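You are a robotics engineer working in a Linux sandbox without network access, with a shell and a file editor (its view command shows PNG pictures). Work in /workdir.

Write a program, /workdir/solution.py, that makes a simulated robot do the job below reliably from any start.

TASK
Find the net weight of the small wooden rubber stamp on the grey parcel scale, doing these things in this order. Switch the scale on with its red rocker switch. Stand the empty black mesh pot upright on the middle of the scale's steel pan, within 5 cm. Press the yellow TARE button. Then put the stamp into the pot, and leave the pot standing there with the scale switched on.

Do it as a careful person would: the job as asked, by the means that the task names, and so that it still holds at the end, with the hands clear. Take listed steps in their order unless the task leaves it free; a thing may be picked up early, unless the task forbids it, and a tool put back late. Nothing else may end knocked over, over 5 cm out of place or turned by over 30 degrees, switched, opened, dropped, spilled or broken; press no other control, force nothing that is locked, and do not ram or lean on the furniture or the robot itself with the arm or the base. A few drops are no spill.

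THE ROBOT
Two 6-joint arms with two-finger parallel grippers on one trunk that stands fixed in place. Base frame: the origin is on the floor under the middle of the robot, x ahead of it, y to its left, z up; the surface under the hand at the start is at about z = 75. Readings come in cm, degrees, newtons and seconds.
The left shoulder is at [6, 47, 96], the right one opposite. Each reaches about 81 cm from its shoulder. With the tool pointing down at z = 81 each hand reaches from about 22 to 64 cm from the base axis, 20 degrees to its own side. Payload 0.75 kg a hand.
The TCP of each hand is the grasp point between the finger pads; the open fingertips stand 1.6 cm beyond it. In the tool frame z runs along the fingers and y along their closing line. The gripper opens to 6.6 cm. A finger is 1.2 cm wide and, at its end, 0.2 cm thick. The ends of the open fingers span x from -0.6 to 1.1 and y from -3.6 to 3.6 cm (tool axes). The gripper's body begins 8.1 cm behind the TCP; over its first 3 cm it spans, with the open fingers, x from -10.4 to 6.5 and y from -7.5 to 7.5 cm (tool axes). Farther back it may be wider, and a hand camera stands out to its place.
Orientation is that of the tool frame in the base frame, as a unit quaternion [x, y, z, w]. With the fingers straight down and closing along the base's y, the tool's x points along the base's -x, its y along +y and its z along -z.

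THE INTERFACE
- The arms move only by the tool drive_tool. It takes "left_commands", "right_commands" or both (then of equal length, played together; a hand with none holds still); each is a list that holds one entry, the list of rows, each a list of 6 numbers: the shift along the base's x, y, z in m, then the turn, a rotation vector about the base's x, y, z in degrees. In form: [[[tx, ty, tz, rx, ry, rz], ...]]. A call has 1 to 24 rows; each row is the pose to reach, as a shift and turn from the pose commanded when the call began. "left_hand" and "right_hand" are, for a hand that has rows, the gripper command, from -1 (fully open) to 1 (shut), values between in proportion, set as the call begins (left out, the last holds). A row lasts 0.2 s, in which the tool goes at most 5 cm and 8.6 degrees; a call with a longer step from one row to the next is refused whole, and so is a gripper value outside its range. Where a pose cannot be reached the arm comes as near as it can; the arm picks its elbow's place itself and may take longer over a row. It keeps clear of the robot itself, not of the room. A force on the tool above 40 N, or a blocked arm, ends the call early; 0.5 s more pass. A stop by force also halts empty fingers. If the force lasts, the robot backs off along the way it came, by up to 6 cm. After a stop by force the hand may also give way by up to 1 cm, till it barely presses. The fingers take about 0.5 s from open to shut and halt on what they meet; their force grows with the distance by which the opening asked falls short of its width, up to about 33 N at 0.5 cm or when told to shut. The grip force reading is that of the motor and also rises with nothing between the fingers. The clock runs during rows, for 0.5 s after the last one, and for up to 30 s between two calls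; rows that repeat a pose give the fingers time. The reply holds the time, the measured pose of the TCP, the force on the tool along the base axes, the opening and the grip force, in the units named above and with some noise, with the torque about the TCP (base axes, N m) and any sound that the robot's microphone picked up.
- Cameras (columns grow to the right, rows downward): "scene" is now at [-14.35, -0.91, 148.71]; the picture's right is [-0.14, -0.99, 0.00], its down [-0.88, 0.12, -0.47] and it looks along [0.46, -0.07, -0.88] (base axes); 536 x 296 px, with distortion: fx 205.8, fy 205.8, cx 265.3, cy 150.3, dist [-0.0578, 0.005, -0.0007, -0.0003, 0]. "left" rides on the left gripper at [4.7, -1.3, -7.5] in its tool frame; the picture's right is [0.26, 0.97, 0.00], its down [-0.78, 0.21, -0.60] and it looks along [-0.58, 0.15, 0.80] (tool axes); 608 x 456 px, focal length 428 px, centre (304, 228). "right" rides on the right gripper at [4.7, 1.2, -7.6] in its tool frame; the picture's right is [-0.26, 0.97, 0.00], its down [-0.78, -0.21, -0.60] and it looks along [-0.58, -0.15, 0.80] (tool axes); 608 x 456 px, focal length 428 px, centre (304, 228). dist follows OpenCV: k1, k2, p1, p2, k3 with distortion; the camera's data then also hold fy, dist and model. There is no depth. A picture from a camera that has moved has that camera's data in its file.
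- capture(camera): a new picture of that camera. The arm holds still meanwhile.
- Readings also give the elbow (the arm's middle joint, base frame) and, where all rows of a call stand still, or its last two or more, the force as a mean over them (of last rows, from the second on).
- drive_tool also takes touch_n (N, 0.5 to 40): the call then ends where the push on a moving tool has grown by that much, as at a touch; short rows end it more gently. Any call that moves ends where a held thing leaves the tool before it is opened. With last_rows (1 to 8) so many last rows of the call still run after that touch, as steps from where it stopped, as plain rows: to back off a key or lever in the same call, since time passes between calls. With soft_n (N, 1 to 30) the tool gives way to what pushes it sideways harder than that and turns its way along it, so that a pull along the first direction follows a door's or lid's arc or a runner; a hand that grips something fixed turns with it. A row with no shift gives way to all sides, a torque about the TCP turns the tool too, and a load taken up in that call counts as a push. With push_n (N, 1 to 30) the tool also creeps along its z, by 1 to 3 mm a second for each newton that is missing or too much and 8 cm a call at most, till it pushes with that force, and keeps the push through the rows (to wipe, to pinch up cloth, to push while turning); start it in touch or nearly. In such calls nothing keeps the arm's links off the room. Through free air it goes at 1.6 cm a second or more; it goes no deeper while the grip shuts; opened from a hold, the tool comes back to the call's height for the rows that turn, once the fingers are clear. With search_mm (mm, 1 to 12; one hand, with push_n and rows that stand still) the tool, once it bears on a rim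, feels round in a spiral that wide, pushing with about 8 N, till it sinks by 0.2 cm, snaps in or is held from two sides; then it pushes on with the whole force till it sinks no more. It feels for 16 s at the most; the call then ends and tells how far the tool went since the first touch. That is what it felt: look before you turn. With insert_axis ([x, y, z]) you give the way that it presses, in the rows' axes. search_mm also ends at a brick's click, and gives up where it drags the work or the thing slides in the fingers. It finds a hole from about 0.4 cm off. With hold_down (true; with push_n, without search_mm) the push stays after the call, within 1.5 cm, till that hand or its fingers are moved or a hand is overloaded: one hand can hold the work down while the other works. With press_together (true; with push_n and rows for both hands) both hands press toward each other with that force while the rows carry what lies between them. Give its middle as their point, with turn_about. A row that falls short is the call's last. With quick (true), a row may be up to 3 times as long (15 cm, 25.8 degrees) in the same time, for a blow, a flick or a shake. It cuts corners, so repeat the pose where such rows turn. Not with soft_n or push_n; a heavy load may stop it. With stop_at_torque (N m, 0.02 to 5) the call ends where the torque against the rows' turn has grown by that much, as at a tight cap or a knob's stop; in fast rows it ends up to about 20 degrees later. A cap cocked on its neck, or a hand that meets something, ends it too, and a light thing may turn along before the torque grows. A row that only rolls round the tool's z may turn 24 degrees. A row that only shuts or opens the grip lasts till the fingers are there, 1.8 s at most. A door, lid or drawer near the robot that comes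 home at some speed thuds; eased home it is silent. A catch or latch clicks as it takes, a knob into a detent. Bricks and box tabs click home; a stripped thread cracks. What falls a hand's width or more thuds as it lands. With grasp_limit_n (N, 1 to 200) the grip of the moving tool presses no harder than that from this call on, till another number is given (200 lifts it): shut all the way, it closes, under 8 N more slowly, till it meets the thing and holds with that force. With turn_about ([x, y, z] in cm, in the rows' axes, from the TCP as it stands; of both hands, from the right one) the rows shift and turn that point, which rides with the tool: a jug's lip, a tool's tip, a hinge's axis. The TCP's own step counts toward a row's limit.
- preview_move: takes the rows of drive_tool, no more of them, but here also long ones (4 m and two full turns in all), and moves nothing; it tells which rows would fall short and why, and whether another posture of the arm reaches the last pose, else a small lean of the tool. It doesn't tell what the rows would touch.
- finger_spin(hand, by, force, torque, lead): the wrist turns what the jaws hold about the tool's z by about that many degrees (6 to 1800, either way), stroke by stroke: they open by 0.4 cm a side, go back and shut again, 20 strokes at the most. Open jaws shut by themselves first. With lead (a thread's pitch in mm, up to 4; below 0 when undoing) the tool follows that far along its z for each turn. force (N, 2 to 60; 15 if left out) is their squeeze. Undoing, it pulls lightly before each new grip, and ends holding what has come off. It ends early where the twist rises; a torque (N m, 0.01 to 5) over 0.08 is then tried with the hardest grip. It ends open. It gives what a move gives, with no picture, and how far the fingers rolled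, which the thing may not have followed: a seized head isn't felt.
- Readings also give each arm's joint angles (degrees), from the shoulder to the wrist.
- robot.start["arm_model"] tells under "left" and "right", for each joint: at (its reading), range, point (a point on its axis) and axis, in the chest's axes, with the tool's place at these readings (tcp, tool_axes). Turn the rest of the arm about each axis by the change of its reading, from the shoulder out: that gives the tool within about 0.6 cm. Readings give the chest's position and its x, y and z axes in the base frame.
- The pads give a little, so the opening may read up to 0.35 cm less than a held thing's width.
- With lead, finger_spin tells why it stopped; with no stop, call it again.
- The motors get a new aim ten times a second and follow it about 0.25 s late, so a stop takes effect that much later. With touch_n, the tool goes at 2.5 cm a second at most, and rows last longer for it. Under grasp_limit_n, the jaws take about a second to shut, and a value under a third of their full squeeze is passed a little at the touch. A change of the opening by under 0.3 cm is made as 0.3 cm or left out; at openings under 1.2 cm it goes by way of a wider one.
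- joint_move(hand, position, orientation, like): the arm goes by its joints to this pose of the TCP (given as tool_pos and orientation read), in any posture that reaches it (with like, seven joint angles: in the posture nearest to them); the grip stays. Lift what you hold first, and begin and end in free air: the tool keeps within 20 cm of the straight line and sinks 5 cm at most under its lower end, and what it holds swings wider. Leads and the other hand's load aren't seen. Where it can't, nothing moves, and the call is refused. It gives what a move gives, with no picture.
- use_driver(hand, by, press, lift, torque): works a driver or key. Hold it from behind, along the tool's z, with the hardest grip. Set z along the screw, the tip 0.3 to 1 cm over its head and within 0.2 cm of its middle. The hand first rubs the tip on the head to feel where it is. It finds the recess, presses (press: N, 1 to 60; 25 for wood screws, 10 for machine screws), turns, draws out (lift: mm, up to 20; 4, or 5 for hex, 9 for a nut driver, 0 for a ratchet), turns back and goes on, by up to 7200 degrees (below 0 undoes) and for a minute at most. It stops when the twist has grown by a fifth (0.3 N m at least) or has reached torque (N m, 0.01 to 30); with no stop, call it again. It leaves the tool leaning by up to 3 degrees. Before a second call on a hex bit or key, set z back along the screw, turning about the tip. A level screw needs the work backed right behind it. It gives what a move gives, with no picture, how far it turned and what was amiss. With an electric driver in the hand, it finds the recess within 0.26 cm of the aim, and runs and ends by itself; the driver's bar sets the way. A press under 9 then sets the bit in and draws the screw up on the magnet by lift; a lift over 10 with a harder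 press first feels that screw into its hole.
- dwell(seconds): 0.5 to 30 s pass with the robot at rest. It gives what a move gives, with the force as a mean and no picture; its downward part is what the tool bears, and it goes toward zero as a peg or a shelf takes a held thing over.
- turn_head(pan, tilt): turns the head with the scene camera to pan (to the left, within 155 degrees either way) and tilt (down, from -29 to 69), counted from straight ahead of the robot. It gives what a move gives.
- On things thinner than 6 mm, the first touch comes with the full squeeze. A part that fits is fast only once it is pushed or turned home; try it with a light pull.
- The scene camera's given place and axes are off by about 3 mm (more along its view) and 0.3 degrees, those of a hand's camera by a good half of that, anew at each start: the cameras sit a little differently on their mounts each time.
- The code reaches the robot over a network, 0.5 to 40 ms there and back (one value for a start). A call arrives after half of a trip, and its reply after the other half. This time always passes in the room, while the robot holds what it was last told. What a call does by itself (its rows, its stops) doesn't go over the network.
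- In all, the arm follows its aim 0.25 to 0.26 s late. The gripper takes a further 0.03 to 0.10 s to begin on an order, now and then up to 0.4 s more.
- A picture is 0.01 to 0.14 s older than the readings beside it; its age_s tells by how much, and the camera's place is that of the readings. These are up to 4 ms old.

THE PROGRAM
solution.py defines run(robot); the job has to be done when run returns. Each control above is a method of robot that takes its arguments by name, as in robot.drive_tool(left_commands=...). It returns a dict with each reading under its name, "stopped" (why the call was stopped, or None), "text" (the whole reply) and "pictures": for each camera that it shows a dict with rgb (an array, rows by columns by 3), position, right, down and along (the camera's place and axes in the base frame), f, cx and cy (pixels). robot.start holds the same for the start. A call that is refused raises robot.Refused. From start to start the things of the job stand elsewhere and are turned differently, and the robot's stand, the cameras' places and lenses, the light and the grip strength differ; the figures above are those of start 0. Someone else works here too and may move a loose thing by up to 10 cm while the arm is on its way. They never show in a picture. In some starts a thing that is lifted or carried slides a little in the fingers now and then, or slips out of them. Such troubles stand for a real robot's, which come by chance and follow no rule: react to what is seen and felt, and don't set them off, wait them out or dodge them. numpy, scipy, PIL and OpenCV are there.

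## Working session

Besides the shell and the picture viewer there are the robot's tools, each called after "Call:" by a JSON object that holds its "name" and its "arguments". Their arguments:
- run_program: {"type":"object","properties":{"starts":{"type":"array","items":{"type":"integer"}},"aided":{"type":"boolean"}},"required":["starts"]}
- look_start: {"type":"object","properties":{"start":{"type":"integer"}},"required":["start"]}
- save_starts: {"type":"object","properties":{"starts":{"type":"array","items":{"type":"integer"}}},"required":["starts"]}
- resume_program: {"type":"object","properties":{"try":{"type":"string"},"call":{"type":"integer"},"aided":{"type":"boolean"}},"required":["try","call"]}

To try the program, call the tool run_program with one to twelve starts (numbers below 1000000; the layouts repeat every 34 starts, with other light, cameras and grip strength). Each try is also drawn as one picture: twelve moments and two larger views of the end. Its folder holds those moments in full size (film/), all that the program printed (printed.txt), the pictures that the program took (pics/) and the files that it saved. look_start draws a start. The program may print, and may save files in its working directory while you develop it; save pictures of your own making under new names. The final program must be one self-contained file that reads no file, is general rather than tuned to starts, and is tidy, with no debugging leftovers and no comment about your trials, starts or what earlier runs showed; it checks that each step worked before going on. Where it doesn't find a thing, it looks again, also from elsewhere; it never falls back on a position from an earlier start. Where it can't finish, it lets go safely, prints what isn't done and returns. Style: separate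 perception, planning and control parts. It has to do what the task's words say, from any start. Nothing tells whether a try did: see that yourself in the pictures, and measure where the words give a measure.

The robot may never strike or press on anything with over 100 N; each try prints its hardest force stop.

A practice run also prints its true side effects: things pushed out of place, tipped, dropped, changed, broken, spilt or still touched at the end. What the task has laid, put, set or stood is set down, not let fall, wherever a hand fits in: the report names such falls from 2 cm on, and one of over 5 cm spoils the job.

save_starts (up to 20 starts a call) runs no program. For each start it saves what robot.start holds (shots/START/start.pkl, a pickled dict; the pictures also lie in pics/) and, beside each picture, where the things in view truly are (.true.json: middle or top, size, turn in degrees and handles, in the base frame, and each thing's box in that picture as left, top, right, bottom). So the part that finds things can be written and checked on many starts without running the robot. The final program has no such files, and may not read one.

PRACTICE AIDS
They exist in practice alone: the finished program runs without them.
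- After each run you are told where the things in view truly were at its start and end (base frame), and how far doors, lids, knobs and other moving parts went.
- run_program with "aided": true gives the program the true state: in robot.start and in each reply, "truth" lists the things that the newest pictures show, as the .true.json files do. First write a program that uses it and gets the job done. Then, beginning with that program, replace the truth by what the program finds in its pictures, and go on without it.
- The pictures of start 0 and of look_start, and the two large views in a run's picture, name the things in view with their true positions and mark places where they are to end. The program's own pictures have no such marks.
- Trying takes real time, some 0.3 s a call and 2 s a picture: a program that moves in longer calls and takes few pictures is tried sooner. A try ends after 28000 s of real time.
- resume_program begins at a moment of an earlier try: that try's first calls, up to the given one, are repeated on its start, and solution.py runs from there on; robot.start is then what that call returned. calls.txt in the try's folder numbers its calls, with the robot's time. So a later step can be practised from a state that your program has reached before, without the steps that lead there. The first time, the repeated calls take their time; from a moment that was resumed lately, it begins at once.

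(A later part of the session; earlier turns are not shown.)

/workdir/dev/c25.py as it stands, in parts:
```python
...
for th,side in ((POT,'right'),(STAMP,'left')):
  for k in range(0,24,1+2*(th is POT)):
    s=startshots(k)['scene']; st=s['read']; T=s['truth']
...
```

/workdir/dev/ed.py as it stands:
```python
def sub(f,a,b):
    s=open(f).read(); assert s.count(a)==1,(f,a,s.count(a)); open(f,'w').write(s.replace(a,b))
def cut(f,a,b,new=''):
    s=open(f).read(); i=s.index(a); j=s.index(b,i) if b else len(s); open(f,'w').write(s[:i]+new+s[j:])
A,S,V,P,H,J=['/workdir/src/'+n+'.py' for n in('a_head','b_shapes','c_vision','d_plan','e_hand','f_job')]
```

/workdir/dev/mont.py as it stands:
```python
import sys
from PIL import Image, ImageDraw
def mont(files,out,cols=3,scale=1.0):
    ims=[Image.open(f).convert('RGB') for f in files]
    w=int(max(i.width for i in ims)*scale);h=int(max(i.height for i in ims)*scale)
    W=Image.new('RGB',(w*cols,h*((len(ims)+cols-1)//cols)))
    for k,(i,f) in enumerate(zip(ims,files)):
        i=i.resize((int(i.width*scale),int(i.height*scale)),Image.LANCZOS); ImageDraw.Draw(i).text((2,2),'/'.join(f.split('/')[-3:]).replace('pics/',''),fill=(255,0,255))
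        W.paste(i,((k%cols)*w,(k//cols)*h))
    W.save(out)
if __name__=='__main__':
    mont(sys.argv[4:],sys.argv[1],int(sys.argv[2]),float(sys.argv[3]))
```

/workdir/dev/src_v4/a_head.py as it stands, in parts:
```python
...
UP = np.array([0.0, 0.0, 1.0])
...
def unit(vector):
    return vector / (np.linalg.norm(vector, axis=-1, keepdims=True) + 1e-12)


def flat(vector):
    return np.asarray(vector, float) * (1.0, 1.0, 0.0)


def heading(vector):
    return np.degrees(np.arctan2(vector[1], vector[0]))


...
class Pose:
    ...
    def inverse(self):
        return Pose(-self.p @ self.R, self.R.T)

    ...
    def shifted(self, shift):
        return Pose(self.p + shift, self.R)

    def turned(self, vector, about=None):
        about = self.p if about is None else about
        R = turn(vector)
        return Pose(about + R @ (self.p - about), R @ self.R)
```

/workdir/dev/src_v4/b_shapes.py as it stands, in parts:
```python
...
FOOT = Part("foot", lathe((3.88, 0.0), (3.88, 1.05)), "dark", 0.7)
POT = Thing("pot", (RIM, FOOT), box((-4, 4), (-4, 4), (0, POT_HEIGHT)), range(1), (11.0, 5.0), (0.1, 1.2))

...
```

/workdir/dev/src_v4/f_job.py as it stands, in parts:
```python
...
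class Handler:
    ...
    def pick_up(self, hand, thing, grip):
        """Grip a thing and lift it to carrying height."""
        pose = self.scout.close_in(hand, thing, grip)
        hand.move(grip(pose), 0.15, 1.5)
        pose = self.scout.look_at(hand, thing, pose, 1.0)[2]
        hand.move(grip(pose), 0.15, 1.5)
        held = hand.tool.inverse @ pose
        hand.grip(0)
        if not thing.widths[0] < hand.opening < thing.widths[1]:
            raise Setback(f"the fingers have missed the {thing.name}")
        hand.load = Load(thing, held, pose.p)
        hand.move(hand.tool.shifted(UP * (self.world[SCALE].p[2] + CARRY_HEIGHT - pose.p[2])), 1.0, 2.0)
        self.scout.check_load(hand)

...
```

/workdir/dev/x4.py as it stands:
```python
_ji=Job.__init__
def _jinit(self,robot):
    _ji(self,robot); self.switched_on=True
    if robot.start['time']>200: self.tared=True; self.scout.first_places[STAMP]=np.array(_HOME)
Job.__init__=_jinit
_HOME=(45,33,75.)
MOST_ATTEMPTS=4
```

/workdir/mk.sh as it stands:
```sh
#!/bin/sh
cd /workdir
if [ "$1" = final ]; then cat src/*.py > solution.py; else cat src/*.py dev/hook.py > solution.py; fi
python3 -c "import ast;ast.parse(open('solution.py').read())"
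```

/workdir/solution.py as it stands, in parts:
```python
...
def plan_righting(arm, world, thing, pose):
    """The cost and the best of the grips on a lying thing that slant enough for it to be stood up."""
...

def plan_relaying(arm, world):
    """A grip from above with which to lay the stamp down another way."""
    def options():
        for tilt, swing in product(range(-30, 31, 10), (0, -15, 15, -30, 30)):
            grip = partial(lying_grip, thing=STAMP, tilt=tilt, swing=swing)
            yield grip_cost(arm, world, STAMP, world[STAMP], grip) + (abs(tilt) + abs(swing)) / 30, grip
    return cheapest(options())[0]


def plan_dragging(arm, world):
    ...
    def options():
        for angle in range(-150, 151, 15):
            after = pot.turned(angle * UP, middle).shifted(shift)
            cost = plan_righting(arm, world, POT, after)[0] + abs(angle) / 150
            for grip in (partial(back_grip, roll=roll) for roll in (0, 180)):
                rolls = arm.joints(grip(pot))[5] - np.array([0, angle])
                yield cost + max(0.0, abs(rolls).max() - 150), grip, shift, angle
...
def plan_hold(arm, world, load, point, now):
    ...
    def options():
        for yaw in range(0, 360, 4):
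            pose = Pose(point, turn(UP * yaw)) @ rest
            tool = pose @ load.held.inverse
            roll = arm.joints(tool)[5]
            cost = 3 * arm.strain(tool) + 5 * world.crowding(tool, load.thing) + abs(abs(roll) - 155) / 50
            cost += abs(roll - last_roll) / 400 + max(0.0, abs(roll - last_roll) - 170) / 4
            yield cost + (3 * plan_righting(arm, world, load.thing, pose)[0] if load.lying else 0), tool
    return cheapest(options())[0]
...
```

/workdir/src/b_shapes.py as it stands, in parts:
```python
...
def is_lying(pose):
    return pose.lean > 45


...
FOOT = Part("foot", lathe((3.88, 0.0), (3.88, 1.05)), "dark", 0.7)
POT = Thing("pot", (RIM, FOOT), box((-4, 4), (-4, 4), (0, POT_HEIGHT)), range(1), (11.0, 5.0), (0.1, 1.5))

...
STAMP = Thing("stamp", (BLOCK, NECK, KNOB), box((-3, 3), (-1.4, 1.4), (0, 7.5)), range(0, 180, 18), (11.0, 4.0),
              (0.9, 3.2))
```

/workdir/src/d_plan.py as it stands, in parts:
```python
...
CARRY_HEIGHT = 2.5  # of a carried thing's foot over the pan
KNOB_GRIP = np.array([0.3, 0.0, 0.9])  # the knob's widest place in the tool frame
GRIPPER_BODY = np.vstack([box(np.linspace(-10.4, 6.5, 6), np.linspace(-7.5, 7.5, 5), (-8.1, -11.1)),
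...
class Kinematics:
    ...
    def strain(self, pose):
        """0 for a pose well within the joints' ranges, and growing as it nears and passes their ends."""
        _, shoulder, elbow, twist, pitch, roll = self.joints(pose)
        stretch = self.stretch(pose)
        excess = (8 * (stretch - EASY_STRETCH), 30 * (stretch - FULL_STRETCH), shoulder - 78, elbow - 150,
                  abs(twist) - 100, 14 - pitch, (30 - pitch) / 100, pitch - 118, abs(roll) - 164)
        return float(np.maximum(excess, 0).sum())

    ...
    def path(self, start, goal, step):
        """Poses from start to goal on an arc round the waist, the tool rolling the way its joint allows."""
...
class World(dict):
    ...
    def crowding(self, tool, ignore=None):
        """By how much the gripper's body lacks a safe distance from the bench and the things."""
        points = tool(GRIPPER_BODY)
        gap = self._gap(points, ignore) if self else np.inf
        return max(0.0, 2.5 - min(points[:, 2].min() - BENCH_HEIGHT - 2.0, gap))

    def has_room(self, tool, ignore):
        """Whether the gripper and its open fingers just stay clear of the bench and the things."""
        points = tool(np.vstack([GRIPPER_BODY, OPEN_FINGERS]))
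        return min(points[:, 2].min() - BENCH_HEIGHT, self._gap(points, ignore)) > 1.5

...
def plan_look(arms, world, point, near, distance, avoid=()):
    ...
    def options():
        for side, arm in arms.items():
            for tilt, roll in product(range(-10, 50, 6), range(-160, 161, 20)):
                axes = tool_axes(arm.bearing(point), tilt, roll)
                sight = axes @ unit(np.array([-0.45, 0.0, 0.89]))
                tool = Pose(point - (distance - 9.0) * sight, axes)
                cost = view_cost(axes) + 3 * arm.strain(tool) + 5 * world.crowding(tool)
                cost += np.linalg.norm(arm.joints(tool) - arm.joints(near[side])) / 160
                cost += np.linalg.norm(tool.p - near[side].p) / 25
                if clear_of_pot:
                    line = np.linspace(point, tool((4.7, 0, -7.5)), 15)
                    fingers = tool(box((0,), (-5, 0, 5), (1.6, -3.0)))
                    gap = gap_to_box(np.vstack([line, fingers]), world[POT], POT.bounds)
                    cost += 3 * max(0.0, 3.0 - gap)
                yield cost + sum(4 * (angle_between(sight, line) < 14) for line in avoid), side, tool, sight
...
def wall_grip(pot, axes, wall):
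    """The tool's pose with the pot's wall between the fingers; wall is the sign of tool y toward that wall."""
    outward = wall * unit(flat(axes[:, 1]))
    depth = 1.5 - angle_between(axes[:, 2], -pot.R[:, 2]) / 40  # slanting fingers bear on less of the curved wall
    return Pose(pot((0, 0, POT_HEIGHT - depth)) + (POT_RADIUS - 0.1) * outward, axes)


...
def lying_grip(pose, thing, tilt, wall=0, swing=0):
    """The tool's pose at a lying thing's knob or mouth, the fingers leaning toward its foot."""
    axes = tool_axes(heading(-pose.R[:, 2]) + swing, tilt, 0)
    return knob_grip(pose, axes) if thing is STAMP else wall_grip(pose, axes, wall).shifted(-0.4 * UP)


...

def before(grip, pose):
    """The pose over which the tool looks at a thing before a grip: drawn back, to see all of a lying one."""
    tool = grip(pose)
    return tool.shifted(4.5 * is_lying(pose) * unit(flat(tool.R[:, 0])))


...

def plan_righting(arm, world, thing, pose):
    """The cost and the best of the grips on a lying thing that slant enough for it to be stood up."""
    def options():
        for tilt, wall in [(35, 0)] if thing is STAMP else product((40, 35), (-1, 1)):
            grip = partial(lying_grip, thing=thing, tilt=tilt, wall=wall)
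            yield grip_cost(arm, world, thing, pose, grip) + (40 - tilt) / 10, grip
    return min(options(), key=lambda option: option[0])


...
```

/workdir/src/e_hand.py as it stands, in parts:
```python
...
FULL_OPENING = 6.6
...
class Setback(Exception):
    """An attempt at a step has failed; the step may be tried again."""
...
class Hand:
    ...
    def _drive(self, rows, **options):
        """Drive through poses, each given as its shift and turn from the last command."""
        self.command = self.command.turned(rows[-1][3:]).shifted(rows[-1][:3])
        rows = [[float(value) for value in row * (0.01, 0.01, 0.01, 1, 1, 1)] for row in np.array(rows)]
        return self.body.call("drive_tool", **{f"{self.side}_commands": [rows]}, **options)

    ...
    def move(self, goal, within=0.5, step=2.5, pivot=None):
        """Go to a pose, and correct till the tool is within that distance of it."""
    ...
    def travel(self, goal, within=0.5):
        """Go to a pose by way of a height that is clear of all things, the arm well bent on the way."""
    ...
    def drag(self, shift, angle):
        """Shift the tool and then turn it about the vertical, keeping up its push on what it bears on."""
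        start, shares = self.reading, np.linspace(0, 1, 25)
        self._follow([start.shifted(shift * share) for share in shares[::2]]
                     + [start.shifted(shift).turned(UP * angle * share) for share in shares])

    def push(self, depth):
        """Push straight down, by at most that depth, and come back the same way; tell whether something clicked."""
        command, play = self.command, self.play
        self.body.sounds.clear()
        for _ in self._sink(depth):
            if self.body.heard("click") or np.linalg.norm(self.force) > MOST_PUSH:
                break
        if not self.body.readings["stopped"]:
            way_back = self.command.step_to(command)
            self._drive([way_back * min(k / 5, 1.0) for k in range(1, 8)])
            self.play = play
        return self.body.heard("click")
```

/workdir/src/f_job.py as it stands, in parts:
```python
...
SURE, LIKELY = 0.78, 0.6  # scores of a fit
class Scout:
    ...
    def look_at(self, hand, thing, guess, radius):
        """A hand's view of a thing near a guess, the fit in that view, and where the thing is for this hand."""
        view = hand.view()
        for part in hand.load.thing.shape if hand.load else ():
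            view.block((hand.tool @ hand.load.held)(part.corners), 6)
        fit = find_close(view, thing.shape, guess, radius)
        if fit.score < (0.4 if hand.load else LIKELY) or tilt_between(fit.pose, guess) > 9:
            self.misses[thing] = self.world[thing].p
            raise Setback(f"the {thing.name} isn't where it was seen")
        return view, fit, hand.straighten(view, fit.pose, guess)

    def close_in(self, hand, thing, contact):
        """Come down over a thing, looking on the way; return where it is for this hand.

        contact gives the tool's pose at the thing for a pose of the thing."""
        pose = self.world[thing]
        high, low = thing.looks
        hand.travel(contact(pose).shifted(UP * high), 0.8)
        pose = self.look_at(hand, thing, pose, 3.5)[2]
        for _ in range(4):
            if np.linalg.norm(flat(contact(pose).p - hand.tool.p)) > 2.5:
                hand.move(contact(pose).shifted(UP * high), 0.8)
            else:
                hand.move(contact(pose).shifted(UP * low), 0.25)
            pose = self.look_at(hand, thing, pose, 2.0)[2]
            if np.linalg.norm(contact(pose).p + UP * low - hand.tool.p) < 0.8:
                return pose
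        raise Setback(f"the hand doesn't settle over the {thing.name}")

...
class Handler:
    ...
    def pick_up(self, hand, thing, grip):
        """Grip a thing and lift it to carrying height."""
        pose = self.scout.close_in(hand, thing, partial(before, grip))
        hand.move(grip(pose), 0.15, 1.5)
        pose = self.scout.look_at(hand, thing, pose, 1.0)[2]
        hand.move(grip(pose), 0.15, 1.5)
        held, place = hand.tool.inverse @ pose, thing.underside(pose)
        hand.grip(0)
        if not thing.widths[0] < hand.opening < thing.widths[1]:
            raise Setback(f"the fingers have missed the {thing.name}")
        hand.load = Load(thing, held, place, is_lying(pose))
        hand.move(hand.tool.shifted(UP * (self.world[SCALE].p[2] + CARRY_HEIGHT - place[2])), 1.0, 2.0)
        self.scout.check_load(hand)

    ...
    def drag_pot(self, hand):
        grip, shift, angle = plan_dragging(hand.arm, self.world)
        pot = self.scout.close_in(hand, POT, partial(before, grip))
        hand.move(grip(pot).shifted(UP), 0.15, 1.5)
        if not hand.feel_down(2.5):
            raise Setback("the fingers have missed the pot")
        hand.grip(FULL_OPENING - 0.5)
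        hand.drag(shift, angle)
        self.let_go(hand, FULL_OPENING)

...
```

```bash
cd /workdir; grep -v '   scene\|LOCATED scale' runs/021*/trace.txt | cut -c1-170; python3 dev/mont.py m0.png 4 0.6 runs/021*/fit*.jpg
```

```text
 #1 t=122.0 l n=5 d=[0. 0. 0.] g=-1.00 -> [29.1, 44.04, 106.42] F [-2.7, 0.4, -3.5] op 6.57 0.1 e102 
 #10 t=152.3 r n=11 d=[12.61 24.77 -9.3 ]  -> [41.18, -19.72, 97.47] F [-8.1, -9.2, 0.5] op 6.59 0.0 e95 
   -> p [ 49.43 -29.81  79.17] correction [ 1.11 -0.24  0.  ] tilt 27 q [ 40.  15.  95.  -7.  45. 155.]
LOCATED pot [ 47.7  -25.23  75.17] lean 90 yaw -159 true [46.7, -25.2, 79.0] 90 16.0
 #12 t=160.9 r n=11 d=[-12.59 -24.58   8.18]  -> [29.11, -43.97, 105.69] F [12.0, 3.6, 3.5] op 6.59 0.1 e103 
LOCATED stamp [53.54 29.87 74.99] lean 0 yaw 110 true [53.2, 29.4, 78.7] 0 112.0
STAND_UP pot right cost 21.4 {'tilt': 40, 'wall': -1}
 #15 t=167.4 r n=12 d=[17.24 22.73 -9.27]  -> [45.84, -21.59, 96.25] F [-15.9, -11.2, -4.9] op 6.59 0.1 e61 
 #16 t=168.6 r n=3 d=[ 0.32  0.03 -2.71]  -> [46.33, -21.44, 93.84] F [4.9, 1.7, 6.0] op 6.59 0.0 e64 
fit001_foot find_close #17 score 0.83 rim 0.89/0.72 foot 0.74/1.00 p [ 49.   -29.8   78.81] lean 88.4 true [46.7, -25.2, 79.0] tilt 90
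   -> p [ 49.31 -30.13  79.06] correction [-0.14 -1.44  0.01] tilt 2 q [ 33.  38.  65.  -1.  79. 102.]
 #18 t=171.1 r n=7 d=[-0.11 -0.59 -6.09]  -> [46.12, -21.76, 87.99] F [1.7, 1.1, 5.7] op 6.59 0.1 e71 
fit002_foot find_close #19 score 0.77 rim 0.88/1.00 foot 0.61/1.00 p [ 49.17 -29.86  79.23] lean 90.2 true [46.7, -25.2, 79.0] tilt 90
   -> p [ 49.15 -29.83  79.2 ] correction [ 0.04 -1.33  0.01] tilt 0 q [ 32.  41.  71.   1.  69. 101.]
 #20 t=173.7 r n=8 d=[ 1.35 -4.04 -3.92]  -> [47.5, -25.7, 84.08] F [2.0, 2.6, 5.4] op 6.59 0.0 e76 
 #21 t=174.8 r n=3 d=[-0.04 -0.02 -0.31]  -> [47.47, -25.81, 83.73] F [1.8, 2.3, 6.3] op 6.59 0.1 e76 
 #22 t=176.0 r n=3 d=[ 0.02  0.07 -0.25]  -> [47.49, -25.78, 83.36] F [-5.0, -2.3, 3.0] op 6.59 0.0 e77 
 #23 t=177.1 r n=3 d=[ 0.01  0.05 -0.25]  -> [47.53, -25.82, 83.25] F [0.7, -0.8, 6.9] op 6.59 0.1 e77 
 #24 t=178.2 r n=3 d=[-0.02  0.07 -0.25]  -> [47.5, -25.85, 82.77] F [-7.8, -4.2, 2.5] op 6.59 0.1 e77 
 #25 t=179.4 r n=3 d=[ 0.    0.09 -0.25]  -> [47.49, -25.82, 82.61] F [-3.7, -2.4, 5.5] op 6.59 0.1 e77 
 #26 t=180.5 r n=3 d=[ 0.01  0.07 -0.25]  -> [47.53, -25.77, 82.6] F [-4.4, -2.4, 8.1] op 6.59 0.0 e77 
 #27 t=181.7 r n=3 d=[-0.02  0.04 -0.25]  -> [47.55, -25.65, 82.56] F [-0.7, -1.6, 11.3] op 6.59 0.3 e77 
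 #28 t=183.3 r n=3 d=[0. 0. 0.] g=-0.85 -> [47.58, -25.64, 82.56] F [8.4, 3.4, 15.8] op 6.5 20.3 e77 
 #29 t=188.6 r n=24 d=[ 0.29 -1.14  0.59]  -> [47.86, -26.74, 82.97] F [-7.7, -3.2, -1.3] op 6.12 0.3 e78 stopped in row 21 (right hand): the held thing left the tool; th
 #30 t=189.9 r n=3 d=[0. 0. 0.] g=-1.00 -> [47.82, -26.75, 82.97] F [-6.7, -3.5, -1.6] op 6.59 0.0 e78 
 #31 t=191.5 r n=5 d=[0.17 0.06 6.85]  -> [47.84, -26.72, 88.32] F [-0.5, 0.1, -8.9] op 6.59 0.0 e74 
 #32 t=192.6 r n=3 d=[0. 0. 0.] g=-1.00 -> [47.84, -26.72, 88.32] F [-0.7, 0.9, -8.9] op 6.59 0.0 e74 
 #33 t=194.4 r n=6 d=[0.01 0.   8.97]  -> [48.28, -26.48, 97.3] F [0.6, -0.2, -7.3] op 6.59 0.0 e62 
 #34 t=196.9 r n=10 d=[-19.55 -17.78   7.33]  -> [29.17, -44.18, 106.64] F [12.1, 2.5, 4.0] op 6.59 0.1 e101 
 #40 t=228.8 r n=16 d=[11.2  15.64 -8.86]  -> [39.88, -28.86, 97.8] F [-11.7, -6.3, -3.6] op 6.59 0.1 e76 
   -> p [ 49.9  -28.87  79.17] correction [ 1.75 -0.05 -0.01] tilt 12 q [27. 26. 76.  2. 90. -1.]
LOCATED pot [ 46.92 -24.98  75.17] lean 90 yaw -143 true [47.0, -26.1, 79.0] 90 33.0
STAND_UP pot right cost 21.4 {'tilt': 40, 'wall': -1}
 #42 t=239.2 r n=15 d=[ 4.57  7.1  -0.87]  -> [44.31, -21.82, 96.86] F [-13.9, -10.4, -1.7] op 6.59 0.0 e65 
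 #43 t=240.5 r n=4 d=[ 0.15 -0.01 -3.33]  -> [44.62, -21.5, 93.76] F [3.1, 3.1, 5.5] op 6.59 0.0 e69 
fit003_foot find_close #44 score 0.84 rim 0.95/1.00 foot 0.68/1.00 p [ 50.56 -29.54  78.86] lean 87.8 true [47.0, -26.1, 79.0] tilt 90
   -> p [ 50.42 -30.35  79.27] correction [-1.4   0.49 -0.02] tilt 3 q [34. 35. 69. -2. 77. 87.]
 #45 t=243.1 r n=7 d=[ 0.34 -1.8  -6.1 ]  -> [45.01, -23.27, 87.9] F [2.1, 3.0, 5.9] op 6.59 0.0 e78 
fit004_foot find_close #46 score 0.76 rim 0.87/1.00 foot 0.60/1.00 p [ 50.29 -30.16  79.28] lean 90.4 true [47.0, -26.1, 79.0] tilt 90
   -> p [ 50.24 -30.12  79.22] correction [-1.11  0.84 -0.01] tilt 0 q [31. 36. 79.  1. 64. 83.]
 #47 t=245.7 r n=8 d=[ 2.46 -3.39 -4.05]  -> [47.44, -26.7, 83.79] F [2.7, 2.6, 6.7] op 6.59 0.1 e80 
 #48 t=247.2 r n=5 d=[0.44 0.39 1.66]  -> [47.43, -26.73, 83.78] F [5.7, 1.9, -4.4] op 6.59 0.1 e80 
 #49 t=248.8 r n=5 d=[0.12 0.09 0.34]  -> [47.42, -26.71, 83.82] F [-1.8, -1.7, -7.3] op 6.59 0.1 e80 
 #50 t=250.3 r n=5 d=[0.22 0.11 0.3 ]  -> [47.52, -26.66, 83.9] F [0.2, -0.5, -7.0] op 6.59 0.0 e80 
 #51 t=251.4 r n=3 d=[-0.56 -0.27 -1.84]  -> [47.53, -26.61, 83.7] F [8.2, 2.8, 2.8] op 6.59 0.1 e80 
 #52 t=252.6 r n=3 d=[-0.01 -0.03 -0.25]  -> [47.53, -26.61, 83.7] F [1.2, -0.3, 2.9] op 6.59 0.1 e80 
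 #53 t=253.7 r n=3 d=[-0.01 -0.03 -0.25]  -> [47.56, -26.73, 83.52] F [-10.2, -7.0, 3.1] op 6.59 0.0 e80 
 #54 t=254.9 r n=3 d=[-0.02  0.04 -0.25]  -> [47.44, -26.69, 83.23] F [-9.2, -4.4, 3.1] op 6.59 0.1 e80 
 #55 t=256.0 r n=3 d=[ 0.05  0.02 -0.25]  -> [47.36, -26.7, 82.9] F [-11.7, -6.7, 3.9] op 6.59 0.0 e80 
 #56 t=257.1 r n=3 d=[ 0.1   0.02 -0.25]  -> [47.55, -26.64, 82.79] F [-7.8, -4.3, 4.2] op 6.59 0.0 e80 
 #57 t=258.3 r n=3 d=[-0.02 -0.01 -0.25]  -> [47.64, -26.6, 82.68] F [-0.9, -1.3, 5.0] op 6.59 0.0 e80 
 #58 t=259.4 r n=3 d=[-0.07 -0.04 -0.25]  -> [47.72, -26.55, 82.57] F [2.0, 1.1, 6.5] op 6.59 0.0 e80 
 #59 t=260.6 r n=3 d=[-0.12 -0.07 -0.25]  -> [47.72, -26.55, 82.54] F [-0.2, -0.8, 9.5] op 6.59 0.0 e80 
 #60 t=261.7 r n=3 d=[-0.12 -0.07 -0.25]  -> [47.73, -26.55, 82.52] F [0.7, 0.4, 10.5] op 6.59 0.5 e80 
 #61 t=262.8 r n=3 d=[-0.13 -0.07 -0.25]  -> [47.72, -26.55, 82.49] F [6.3, 1.9, 13.6] op 6.59 0.1 e80 
 #62 t=264.2 r n=3 d=[0. 0. 0.] g=-0.85 -> [47.73, -26.55, 82.48] F [6.7, 3.2, 14.9] op 6.52 30.8 e80 
 #63 t=269.5 r n=24 d=[ 0.38 -1.89  0.1 ]  -> [47.92, -28.28, 82.77] F [-8.5, -2.1, 13.3] op 6.29 9.9 e82 
 #64 t=273.0 r n=15 d=[-0.  0.  0.]  -> [48.0, -28.39, 82.74] F [-3.0, -0.8, 14.9] op 6.29 12.4 e81 
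 #65 t=274.2 r n=3 d=[0. 0. 0.] g=-1.00 -> [47.93, -28.43, 82.51] F [-4.6, -2.4, 12.5] op 6.59 0.0 e81 
 #66 t=275.7 r n=5 d=[0.28 0.07 7.37]  -> [47.4, -28.73, 86.98] F [0.0, 0.7, -10.2] op 6.59 0.1 e78 
 #67 t=276.9 r n=3 d=[0. 0. 0.] g=-1.00 -> [47.4, -28.73, 86.98] F [-0.2, 0.1, -8.4] op 6.59 0.0 e78 
 #68 t=278.8 r n=7 d=[-0.15 -0.14 10.03]  -> [47.74, -28.58, 97.05] F [-0.2, 1.6, -8.8] op 6.59 0.0 e66 
 #69 t=281.3 r n=10 d=[-18.94 -15.64   7.59]  -> [29.27, -44.19, 106.56] F [12.5, 2.7, 4.5] op 6.59 0.0 e102 
 #76 t=313.2 r n=9 d=[10.18 13.71 -8.93]  -> [38.92, -30.83, 97.61] F [-13.2, -7.4, -4.4] op 6.59 0.1 e83 
   -> p [ 50.95 -29.3   78.82] correction [-2.19 -0.63 -0.03] tilt 10 q [26. 21. 83.  1. 86. -0.]
LOCATED pot [ 46.11 -28.53  74.82] lean 90 yaw -99 true [46.0, -28.2, 78.9] 91 75.0
STAND_UP pot right cost 0.7 {'tilt': 35, 'wall': -1}
 #78 t=321.9 r n=11 d=[-2.76 -0.15  0.11]  -> [36.43, -30.75, 97.16] F [11.5, 9.3, 1.0] op 6.59 0.1 e117 
 #79 t=323.6 r n=6 d=[-0.18 -0.25 -8.68]  -> [36.19, -30.93, 89.51] F [-0.3, 2.5, 7.8] op 6.59 0.0 e126 
fit005_foot find_close #80 score 0.55 rim 0.44/0.35 foot 0.69/0.83 p [ 50.36 -28.96  79.27] lean 91.0 true [46.0, -28.2, 78.9] tilt 91
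SETBACK the pot isn't where it was seen
PRINT Setback: the pot isn't where it was seen.
 #81 t=326.1 r n=5 d=[ 0.07 -0.05  8.58]  -> [35.97, -31.17, 96.63] F [2.0, 1.4, -10.2] op 6.59 0.1 e119 
 #82 t=329.0 r n=12 d=[ -7.15 -13.05   8.27]  -> [29.23, -44.0, 105.4] F [1.7, 2.0, -8.3] op 6.59 0.0 e103 
 #89 t=361.8 r n=15 d=[10.27 13.54 -8.01]  -> [39.24, -30.7, 97.92] F [-13.0, -7.3, -5.1] op 6.59 0.0 e81 
   -> p [ 50.99 -29.23  78.83] correction [-1.98 -0.61 -0.03] tilt 11 q [25. 22. 81.  3. 88. -2.]
LOCATED pot [ 46.16 -28.45  74.83] lean 90 yaw -99 true [46.0, -28.2, 78.9] 91 75.0
STAND_UP pot right cost 0.7 {'tilt': 35, 'wall': -1}
 #91 t=371.5 r n=11 d=[-2.97 -0.17 -0.29]  -> [36.52, -30.82, 97.01] F [10.6, 9.1, 0.5] op 6.59 0.1 e117 
 #92 t=373.2 r n=6 d=[-0.16 -0.22 -8.53]  -> [36.26, -30.91, 89.57] F [-0.9, 3.7, 7.7] op 6.59 0.1 e126 
fit006_foot find_close #93 score 0.63 rim 0.48/0.25 foot 0.75/0.83 p [ 49.8  -28.8   79.62] lean 92.6 true [46.0, -28.2, 78.9] tilt 91
   -> p [ 49.42 -28.22  79.25] correction [ 1.32  1.56 -0.01] tilt 33 q [ 42.   7. 126. -50.  34.  91.]
 #94 t=376.0 r n=7 d=[-1.72  0.61 -5.84]  -> [34.66, -30.34, 83.75] F [1.2, 1.6, 7.5] op 6.59 0.0 e131 
fit007_foot find_close #95 score 0.69 rim 0.63/0.70 foot 0.77/0.69 p [ 50.05 -27.92  78.64] lean 88.3 true [46.0, -28.2, 78.9] tilt 91
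   -> p [ 50.19 -27.95  79.08] correction [ 1.   -0.09  0.  ] tilt 37 q [ 48.  17. 131. -74.  31. 120.]
 #96 t=378.1 r n=5 d=[ 1.04  0.72 -0.03]  -> [35.24, -29.67, 83.38] F [-8.1, -7.1, 2.4] op 6.59 0.0 e127 
 #97 t=379.7 r n=5 d=[0.5  0.41 0.98]  -> [35.51, -29.62, 83.56] F [-2.7, -1.0, -6.4] op 6.59 0.0 e127 
fit008_foot find_close #98 score 0.72 rim 0.66/0.72 foot 0.80/0.70 p [ 50.3  -27.98  79.08] lean 89.7 true [46.0, -28.2, 78.9] tilt 91
   -> p [ 50.33 -27.95  79.18] correction [ 1.4  -0.45  0.  ] tilt 35 q [ 47.  19. 127. -67.  32. 114.]
 #99 t=382.6 r n=9 d=[ 4.37 -0.75 -5.7 ]  -> [40.07, -30.16, 78.6] F [-8.3, -4.9, 7.7] op 6.59 0.1 e121 
fit009_foot find_close #100 score 0.62 rim 0.72/0.62 foot 0.48/0.68 p [ 50.31 -28.17  79.11] lean 91.1 true [46.0, -28.2, 78.9] tilt 91
   -> p [ 50.32 -28.17  78.94] correction [ 1.93  0.61 -0.01] tilt 34 q [ 40.  32. 121. -84.  27. 126.]
 #101 t=384.8 r n=5 d=[-0.41 -0.52 -0.4 ]  -> [40.15, -30.34, 78.46] F [1.0, -1.3, 5.6] op 6.59 0.1 e121 
 #102 t=386.3 r n=3 d=[0. 0. 0.] g=1.00 -> [40.12, -30.43, 78.49] F [-2.2, -2.2, 6.0] op 0.8 32.7 e121 
 #103 t=387.9 r n=7 d=[0.54 0.45 9.51]  -> [39.98, -30.57, 81.82] F [-2.5, -3.7, 1.1] op 0.0 26.1 e121 stopped in row 3 (right hand): the held thing left the tool; the co
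SETBACK the pot has slipped out of the fingers
PRINT Setback: the pot has slipped out of the fingers.
 #104 t=389.2 r n=3 d=[0. 0. 0.] g=0.03 -> [39.9, -30.59, 81.79] F [-2.6, -2.8, -1.2] op 3.19 0.0 e121 
 #105 t=391.6 r n=9 d=[ 0.05  0.02 15.91]  -> [40.03, -30.49, 96.61] F [0.0, 0.7, -10.5] op 3.19 0.1 e111 
 #106 t=392.9 r n=3 d=[0. 0. 0.] g=-1.00 -> [40.06, -30.37, 96.72] F [0.6, 1.2, -9.4] op 6.59 0.0 e110 
 #107 t=395.8 r n=12 d=[-11.19 -13.93   8.06]  -> [29.08, -44.24, 105.56] F [1.3, 0.7, -8.9] op 6.59 0.0 e104 
PRINT Not done: standing the pot on the middle of the pan.
PRINT Not done: pressing TARE.
PRINT Not done: putting the stamp into the pot.
cpu 134
```

View /workdir/m0.png

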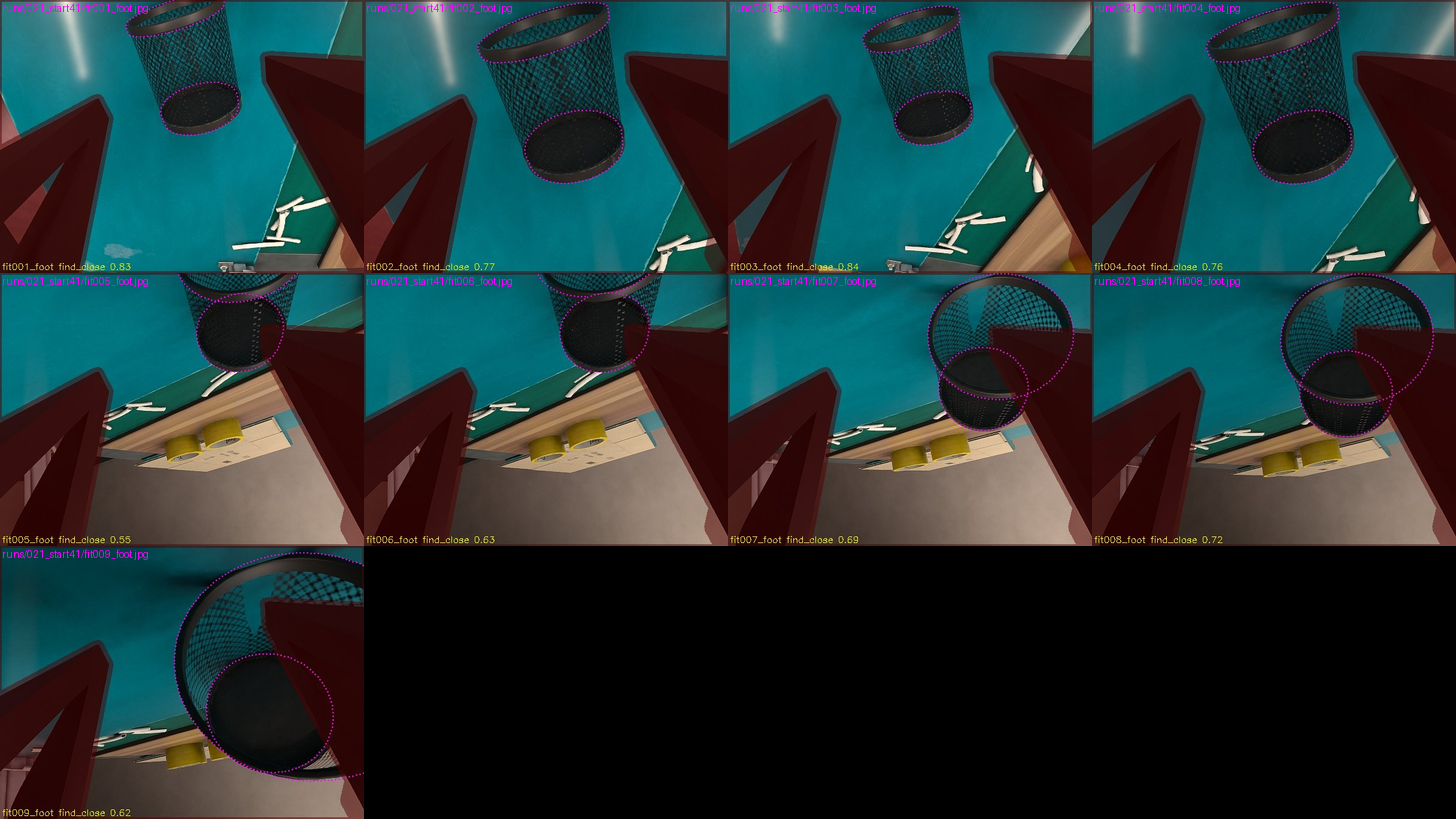

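```bash
cd /workdir; python3 - <<'E'
import sys; sys.path.insert(0,'dev')
from ed import *
sub(S,'(11.0, 5.0), (0.1, 1.5))','(11.0, 5.0), (0.1, 1.2))')
cut(P,'def before(','def plan_righting','''def hover(thing, pose, contact, height):
    """The tool's pose for a look from a height over its contact; drawn back and tipped to see all of a lying thing."""
    tool = contact.shifted(UP * height)
    if not is_lying(pose):
        return tool
    tool = tool.shifted(5.0 * unit(flat(tool.R[:, 0])))
    x, _, z = tool.inverse(pose(thing.middle)) - CAMERA
    return tool.turned(max(0.0, heading((z, x)) + CAMERA_PITCH) * tool.R[:, 1])


def grip_cost(arm, world, thing, pose, grip):
    tools = [grip(pose)] + [hover(thing, pose, grip(pose), height) for height in thing.looks]
    return sum(3 * arm.strain(tool) + world.crowding(tool, thing) / 3 + 20 * (not world.has_room(tool, thing))
               for tool in tools)


''')
sub(P,'KNOB_GRIP = ','CAMERA, CAMERA_PITCH = np.array([4.7, 0.0, -7.5]), 36.0  # a hand camera in the tool frame\nKNOB_GRIP = ')
sub(P,'tool((4.7, 0, -7.5))','tool(CAMERA)')
sub(P,'wall_grip(pose, axes, wall).shifted(-0.4 * UP)','wall_grip(pose, axes, wall)')
sub(P,'''        for tilt, wall in [(35, 0)] if thing is STAMP else product((40, 35), (-1, 1)):
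            grip = partial(lying_grip, thing=thing, tilt=tilt, wall=wall)
            yield grip_cost(arm, world, thing, pose, grip) + (40 - tilt) / 10, grip
''','''        for tilt, wall in [(35, 0)] if thing is STAMP else [(60, -1), (60, 1)]:
            grip = partial(lying_grip, thing=thing, tilt=tilt, wall=wall)
            yield grip_cost(arm, world, thing, pose, grip), grip
''')
sub(J,'close_in(hand, POT, partial(before, grip))','close_in(hand, POT, grip)')
sub(J,'close_in(hand, thing, partial(before, grip))','close_in(hand, thing, grip)')
cut(J,'        pose = self.world[thing]\n        high, low','        raise Setback(f"the hand doesn','''        def over(pose):
            return [hover(thing, pose, contact(pose), height) for height in thing.looks]

        hand.travel(over(self.world[thing])[0], 0.8)
        pose = self.look_at(hand, thing, self.world[thing], 3.5)[2]
        for _ in range(4):
            high, low = over(pose)
            if np.linalg.norm(flat(low.p - hand.tool.p)) > 2.5:
                hand.move(high, 0.8)
            else:
                hand.move(low, 0.25)
            pose = self.look_at(hand, thing, pose, 2.0)[2]
            if np.linalg.norm(over(pose)[1].p - hand.tool.p) < 0.8:
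                return pose
''')
sub(J,'(0.4 if hand.load else LIKELY)','(0.4 if hand.load or is_lying(guess) else LIKELY)')
sub(J,'hand.grip(FULL_OPENING - 0.5)\n        hand.drag','hand.grip(FULL_OPENING - 1.5)\n        hand.drag')
cut(H,'        start, shares = self.reading','    def push(self','''        for step in np.concatenate([shift, 0 * UP]), np.concatenate([0 * UP, angle * UP]):
            if self._drive([step * share for share in np.linspace(0, 1, 24)])["stopped"]:
                return

''')
E
cd dev; sed -i 's/for k in range(0,24,1+2\*(th is POT))/for k in range(0,24,1+2*(th is STAMP))/' c25.py; python3 c25.py | cut -c1-210
```

```text
pot 0 z81 d54 sw-23 DRAG t0 e46 tw-0 p80 r23 s0.1 [0. 0.] -15  pick t60 e90 tw-88 p49 r129 s0.0 c0.0 [pmin40 tw75 r109..155 dq6 s0.0] low82.7 place t30 e54 tw13 p49 r153 s0.0 [pmin49 tw13 room True
pot 1 z81 d66 sw16 DRAG t0 e0 tw0 p101 r-16 s7.6 [-0.07  0.  ] 15  pick t60 e81 tw98 p35 r-123 s0.0 c0.0 [pmin32 tw77 r-97..-158 dq6 s0.9] low86.3 place t30 e37 tw-12 p56 r-157 s0.3 [pmin56 tw12 room True
pot 2 z75 d44 sw-46 DRAG t0 e84 tw-0 p56 r45 s0.0 [-0.5  -4.71] -15  pick t60 e118 tw-83 p61 r161 s0.0 c0.7 [pmin40 tw68 r127..159 dq6 s0.0] low86.3 place t30 e72 tw12 p40 r158 s0.0 [pmin40 tw12 room True
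pot 3 z75 d34 sw-130 DRAG t0 e110 tw-0 p46 r-51 s0.0 [-0. -0.] -90  pick t60 e50 tw27 p112 r-154 s0.0 c0.7 [pmin40 tw32 r-144..-159 dq5 s9.5] low84.3 place t30 e90 tw-13 p33 r-156 s0.0 [pmin33 tw13 room True
pot 4 z75 d42 sw-56  pick t60 e116 tw-83 p61 r159 s0.0 c0.7 [pmin43 tw69 r127..158 dq5 s0.0] low86.3 place t30 e56 tw12 p47 r157 s0.0 [pmin47 tw12 room True
pot 5 z75 d39 sw-66 DRAG t0 e99 tw-0 p50 r65 s0.0 [-0.03 -0.99] 105  pick t60 e119 tw95 p57 r-161 s0.0 c0.7 [pmin39 tw75 r-125..-160 dq8 s0.7] low82.7 place t30 e38 tw-10 p55 r-159 s0.3 [pmin55 tw10 room True
pot 6 z81 d55 sw-118 DRAG t0 e45 tw-0 p81 r117 s0.1 [0.   0.05] 45  pick t60 e73 tw-62 p76 r126 s0.0 c0.0 [pmin61 tw60 r114..156 dq5 s1.0] low86.3 place t30 e36 tw13 p57 r154 s0.3 [pmin57 tw13 room True
pot 7 z75 d50 sw-168 DRAG t0 e68 tw-0 p64 r-12 s0.0 [ 0.24 -2.24] -105  pick t60 e66 tw52 p87 r-137 s0.0 c0.7 [pmin47 tw53 r-122..-159 dq6 s0.0] low86.0 place t30 e72 tw-12 p40 r-157 s0.0 [pmin40 tw12 room True
pot 8 z81 d56 sw-15 DRAG t0 e35 tw-0 p85 r14 s0.4 [ 0.   -0.01] -15  pick t60 e93 tw-98 p42 r131 s0.0 c0.0 [pmin31 tw81 r108..156 dq6 s0.0] low82.7 place t30 e82 tw14 p36 r154 s0.0 [pmin36 tw14 room True
pot 9 z75 d50 sw80  pick t60 e51 tw58 p84 r-125 s0.0 c0.7 [pmin58 tw58 r-110..-162 dq5 s0.2] low83.0 place t30 e46 tw-9 p51 r-161 s0.1 [pmin51 tw9  room True
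pot 10 z81 d62 sw-129 DRAG t0 e0 tw-0 p102 r129 s4.0 [-0.07 -0.02] 75  pick t60 e74 tw-75 p59 r120 s0.0 c0.0 [pmin50 tw68 r105..159 dq5 s0.2] low86.3 place t30 e48 tw11 p51 r157 s0.0 [pmin51 tw11 room True
pot 11 z75 d54 sw-126 DRAG t0 e53 tw-0 p71 r125 s0.0 [-0. -0.] 75  pick t60 e96 tw-88 p55 r143 s0.0 c0.7 [pmin44 tw73 r115..155 dq5 s0.2] low86.3 place t30 e45 tw13 p53 r153 s0.1 [pmin53 tw13 room True
pot 12 z81 d69 sw-17  pick t60 e66 tw-93 p24 r109 s0.1 c1.2 [pmin27 tw65 r78..162 dq12 s4.5] low82.9 place t30 e0 tw9 p73 r162 s4.2 [pmin73 tw9  room True
pot 13 z75 d53 sw-50 DRAG t0 e54 tw-0 p70 r50 s0.0 [ 0.37 -3.49] 0  pick t60 e105 tw-95 p54 r150 s0.0 c0.7 [pmin41 tw76 r118..157 dq15 s2.7] low86.3 place t30 e8 tw12 p70 r155 s2.1 [pmin70 tw12 room True
pot 14 z75 d42 sw-88 DRAG t0 e90 tw-0 p54 r87 s0.0 [ 0.   -0.11] 135  pick t60 e106 tw86 p58 r-151 s0.0 c0.7 [pmin44 tw71 r-121..-155 dq5 s0.1] low82.8 place t30 e49 tw-13 p51 r-153 s0.0 [pmin51 tw13 room True
pot 15 z75 d33 sw69  pick t60 e105 tw63 p70 r-153 s0.0 c0.7 [pmin60 tw57 r-130..-161 dq20 s4.0] low83.1 place t30 e0 tw-10 p74 r-160 s3.5 [pmin74 tw10 room True
pot 16 z81 d51 sw-173 DRAG t0 e61 tw-0 p73 r-7 s0.0 [0.   0.02] 90  pick t60 e71 tw-56 p85 r130 s0.0 c0.0 [pmin56 tw55 r119..156 dq6 s0.1] low86.2 place t30 e52 tw13 p50 r155 s0.0 [pmin50 tw13 room True
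pot 17 z81 d68 sw-23  pick t60 e66 tw-88 p31 r108 s0.0 c0.9 [pmin34 tw68 r84..165 dq13 s3.4] low82.7 place t30 e19 tw8 p64 r163 s1.6 [pmin64 tw8  room True
pot 18 z75 d50 sw116 DRAG t0 e67 tw0 p64 r-116 s0.0 [ 0.16 -0.89] -30  pick t60 e68 tw54 p85 r-137 s0.0 c0.7 [pmin68 tw54 r-121..-159 dq6 s1.8] low86.0 place t30 e27 tw-11 p61 r-157 s1.2 [pmin61 tw11 room True
pot 19 z75 d42 sw-91 DRAG t0 e92 tw-0 p53 r90 s0.0 [ 0.12 -3.51] 135  pick t60 e109 tw85 p59 r-153 s0.0 c0.7 [pmin40 tw71 r-123..-160 dq5 s0.0] low82.7 place t30 e76 tw-12 p38 r-158 s0.0 [pmin38 tw12 room True
pot 20 z75 d46 sw174 DRAG t0 e82 tw0 p57 r6 s0.0 [-3.38 -1.72] -60  pick t60 e62 tw36 p101 r-148 s0.0 c0.7 [pmin66 tw40 r-136..-158 dq5 s1.3] low85.8 place t30 e32 tw-12 p58 r-156 s0.7 [pmin58 tw12 room True
pot 21 z75 d35 sw-75 DRAG t0 e108 tw-0 p46 r74 s0.0 [ 0.57 -1.49] 120  pick t60 e120 tw85 p60 r-162 s0.0 c0.7 [pmin41 tw69 r-127..-159 dq5 s0.0] low82.8 place t30 e62 tw-11 p45 r-158 s0.0 [pmin45 tw11 room True
pot 22 z81 d61 sw67  pick t60 e60 tw65 p72 r-117 s0.0 c0.3 [pmin62 tw62 r-105..-158 dq5 s1.5] low86.2 place t30 e30 tw-11 p59 r-157 s0.9 [pmin59 tw11 room True
pot 23 z75 d52 sw130 DRAG t0 e63 tw0 p66 r-129 s0.0 [ 0. -0.] -45  pick t60 e66 tw55 p83 r-134 s0.0 c0.7 [pmin70 tw55 r-119..-158 dq9 s2.1] low86.2 place t30 e22 tw-12 p63 r-156 s1.5 [pmin63 tw12 room True
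stamp 0 z81 d45 sw72  pick t35 e89 tw43 p58 r-116 s0.0 c0.0 [pmin60 tw49 r-106..-44 dq6 s0.0] low85.7 place t55 e107 tw-51 p73 r-32 s0.0 [pmin73 tw51 room True
stamp 3 z81 d45 sw75  pick t35 e87 tw41 p60 r-117 s0.0 c0.2 [pmin62 tw51 r-107..-50 dq7 s0.0] low85.7 place t55 e97 tw-54 p74 r-38 s0.0 [pmin74 tw54 room True
stamp 6 z75 d41 sw90 RELAY t0 e95 tw0 p44 r-93 s0.0 c0.0 -> t0 e101 tw0 p41 r-152 s0.0  pick t35 e71 tw12 p85 r-163 s0.0 c0.0 [pmin79 tw52 r-159..-49 dq9 s0.0] low85.6 place t55 e102 tw-55 p72 r-36 s0.0 [pmin72
stamp 9 z75 d40 sw113 RELAY t0 e95 tw0 p44 r-116 s0.0 c0.0 -> t0 e117 tw0 p33 r-42 s0.0  pick t35 e133 tw92 p30 r-150 s0.0 c0.3 [pmin40 tw50 r-92..-45 dq11 s0.0] low85.4 place t55 e108 tw-53 p72 r-32 s0.0 [pmin
stamp 12 z75 d52 sw147 RELAY t20 e76 tw-20 p37 r-130 s0.0 c0.0 -> t20 e111 tw-34 p20 r-116 s0.1  pick t35 e63 tw12 p88 r-162 s0.0 c0.0 [pmin80 tw52 r-158..-51 dq9 s0.0] low85.6 place t55 e97 tw-55 p73 r-39 s0.0
stamp 15 z75 d48 sw172 RELAY t10 e79 tw-6 p42 r-151 s0.0 c0.1 -> t10 e91 tw-7 p54 r-30 s0.0  pick t35 e112 tw67 p36 r-128 s0.0 c0.0 [pmin47 tw53 r-95..-54 dq10 s0.0] low85.6 place t55 e92 tw-56 p73 r-42 s0.0 [p
stamp 18 z75 d42 sw-99  pick t35 e81 tw-34 p68 r136 s0.0 c0.0 [pmin46 tw78 r124..-64 dq6 s0.0] low85.3 place t55 e109 tw-95 p44 r-40 s0.0 [pmin44 tw95 room True
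stamp 21 z75 d42 sw-49  pick t35 e112 tw-69 p34 r127 s0.0 c0.0 [pmin36 tw67 r93..61 dq9 s0.0] low85.4 place t55 e102 tw76 p56 r44 s0.0 [pmin56 tw76 room True
```

```bash
cd /workdir; python3 - <<'E'
import sys; sys.path.insert(0,'dev')
from ed import *
sub(P,'def plan_relaying(','''def awkwardness(arm, world, thing, pose):
    """The cost of standing a thing up that comes to lie about like this."""
    return sum(plan_righting(arm, world, thing, pose.turned(miss * UP, pose(thing.middle)))[0] for miss in (-12, 12))


def plan_relaying(''')
sub(P,'cost = plan_righting(arm, world, POT, after)[0] + abs(angle) / 150','cost = awkwardness(arm, world, POT, after) + abs(angle) / 150')
sub(P,'(3 * plan_righting(arm, world, load.thing, pose)[0] if','(2 * awkwardness(arm, world, load.thing, pose) if')
sub(P,'for angle in range(-150, 151, 15):','for angle in range(-150, 151, 10):')
E
cd dev; python3 c25.py | grep -c FAIL; cd ..; ./mk.sh;cat dev/x4.py >> solution.py; sed -n 64,72p runs/021_start41/calls.txt
```

```text
0
64 111.0 s drive_tool
65 112.2 s drive_tool
66 113.3 s drive_tool
67 114.6 s drive_tool
68 116.2 s drive_tool
69 117.5 s drive_tool
70 120.5 s drive_tool
71 122.0 s drive_tool
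72 122.0 s capture
```

Call:
{"name": "resume_program", "arguments": {"try": "014_start41", "call": 70, "aided": true}}

```text
start 41: the program ran to its end; ended at 445 s after 145 calls; force stops 0; side effects: none; picture: runs/022_start41/film.png
truly, at the start (base frame, cm): scale switch middle [29.9, 11.1, 79.5], turned to -8.0 degrees (shut -8.0, open 8.0); pen pot middle [57.2, -31.2, 79.9], turned -174.0 degrees; scale platter top [44.2, -3.9, 80.8], turned -174.0 degrees; tare button middle [36.3, 11.8, 79.5], slid to -0.0 (shut 0.0, open 0.3); rubber stamp middle [53.2, 29.4, 78.7], turned 112.0 degrees; parcel scale middle [43.9, -0.9, 77.9], turned -174.0 degrees
truly, at the end (base frame, cm): scale switch middle [29.8, 11.1, 79.5], turned to 8.0 degrees (shut -8.0, open 8.0); pen pot middle [42.9, -2.1, 85.7], turned -16.0 degrees; scale platter top [44.2, -3.9, 80.8], turned -174.0 degrees; tare button middle [36.3, 11.8, 79.5], slid to -0.0 (shut 0.0, open 0.3); rubber stamp middle [53.2, 29.4, 78.7], turned 112.0 degrees; pen pot top [42.9, -2.1, 81.2], turned -16.0 degrees; marker pen middle [45.0, 50.0, 75.9], turned -90.0 degrees
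truly, parts that move: scale switch turns from -8 (shut) to 8 (open) degrees: -8 at the start, -8 to 8 on the way, 8 at the end; tare button slides from 0 (shut) to 3 (open) mm: -0 at the start, -0 to -0 on the way, -0 at the end; pressure roller turns from 0 (shut) to 360 (open) degrees: 0 at the start, 0 to 0 on the way, 0 at the end; tape hub turns from 0 (shut) to 360 (open) degrees: 0 at the start, 0 to 0 on the way, 0 at the end
Not done: standing the pot on the middle of the pan.
Not done: pressing TARE.
Not done: putting the stamp into the pot.
```

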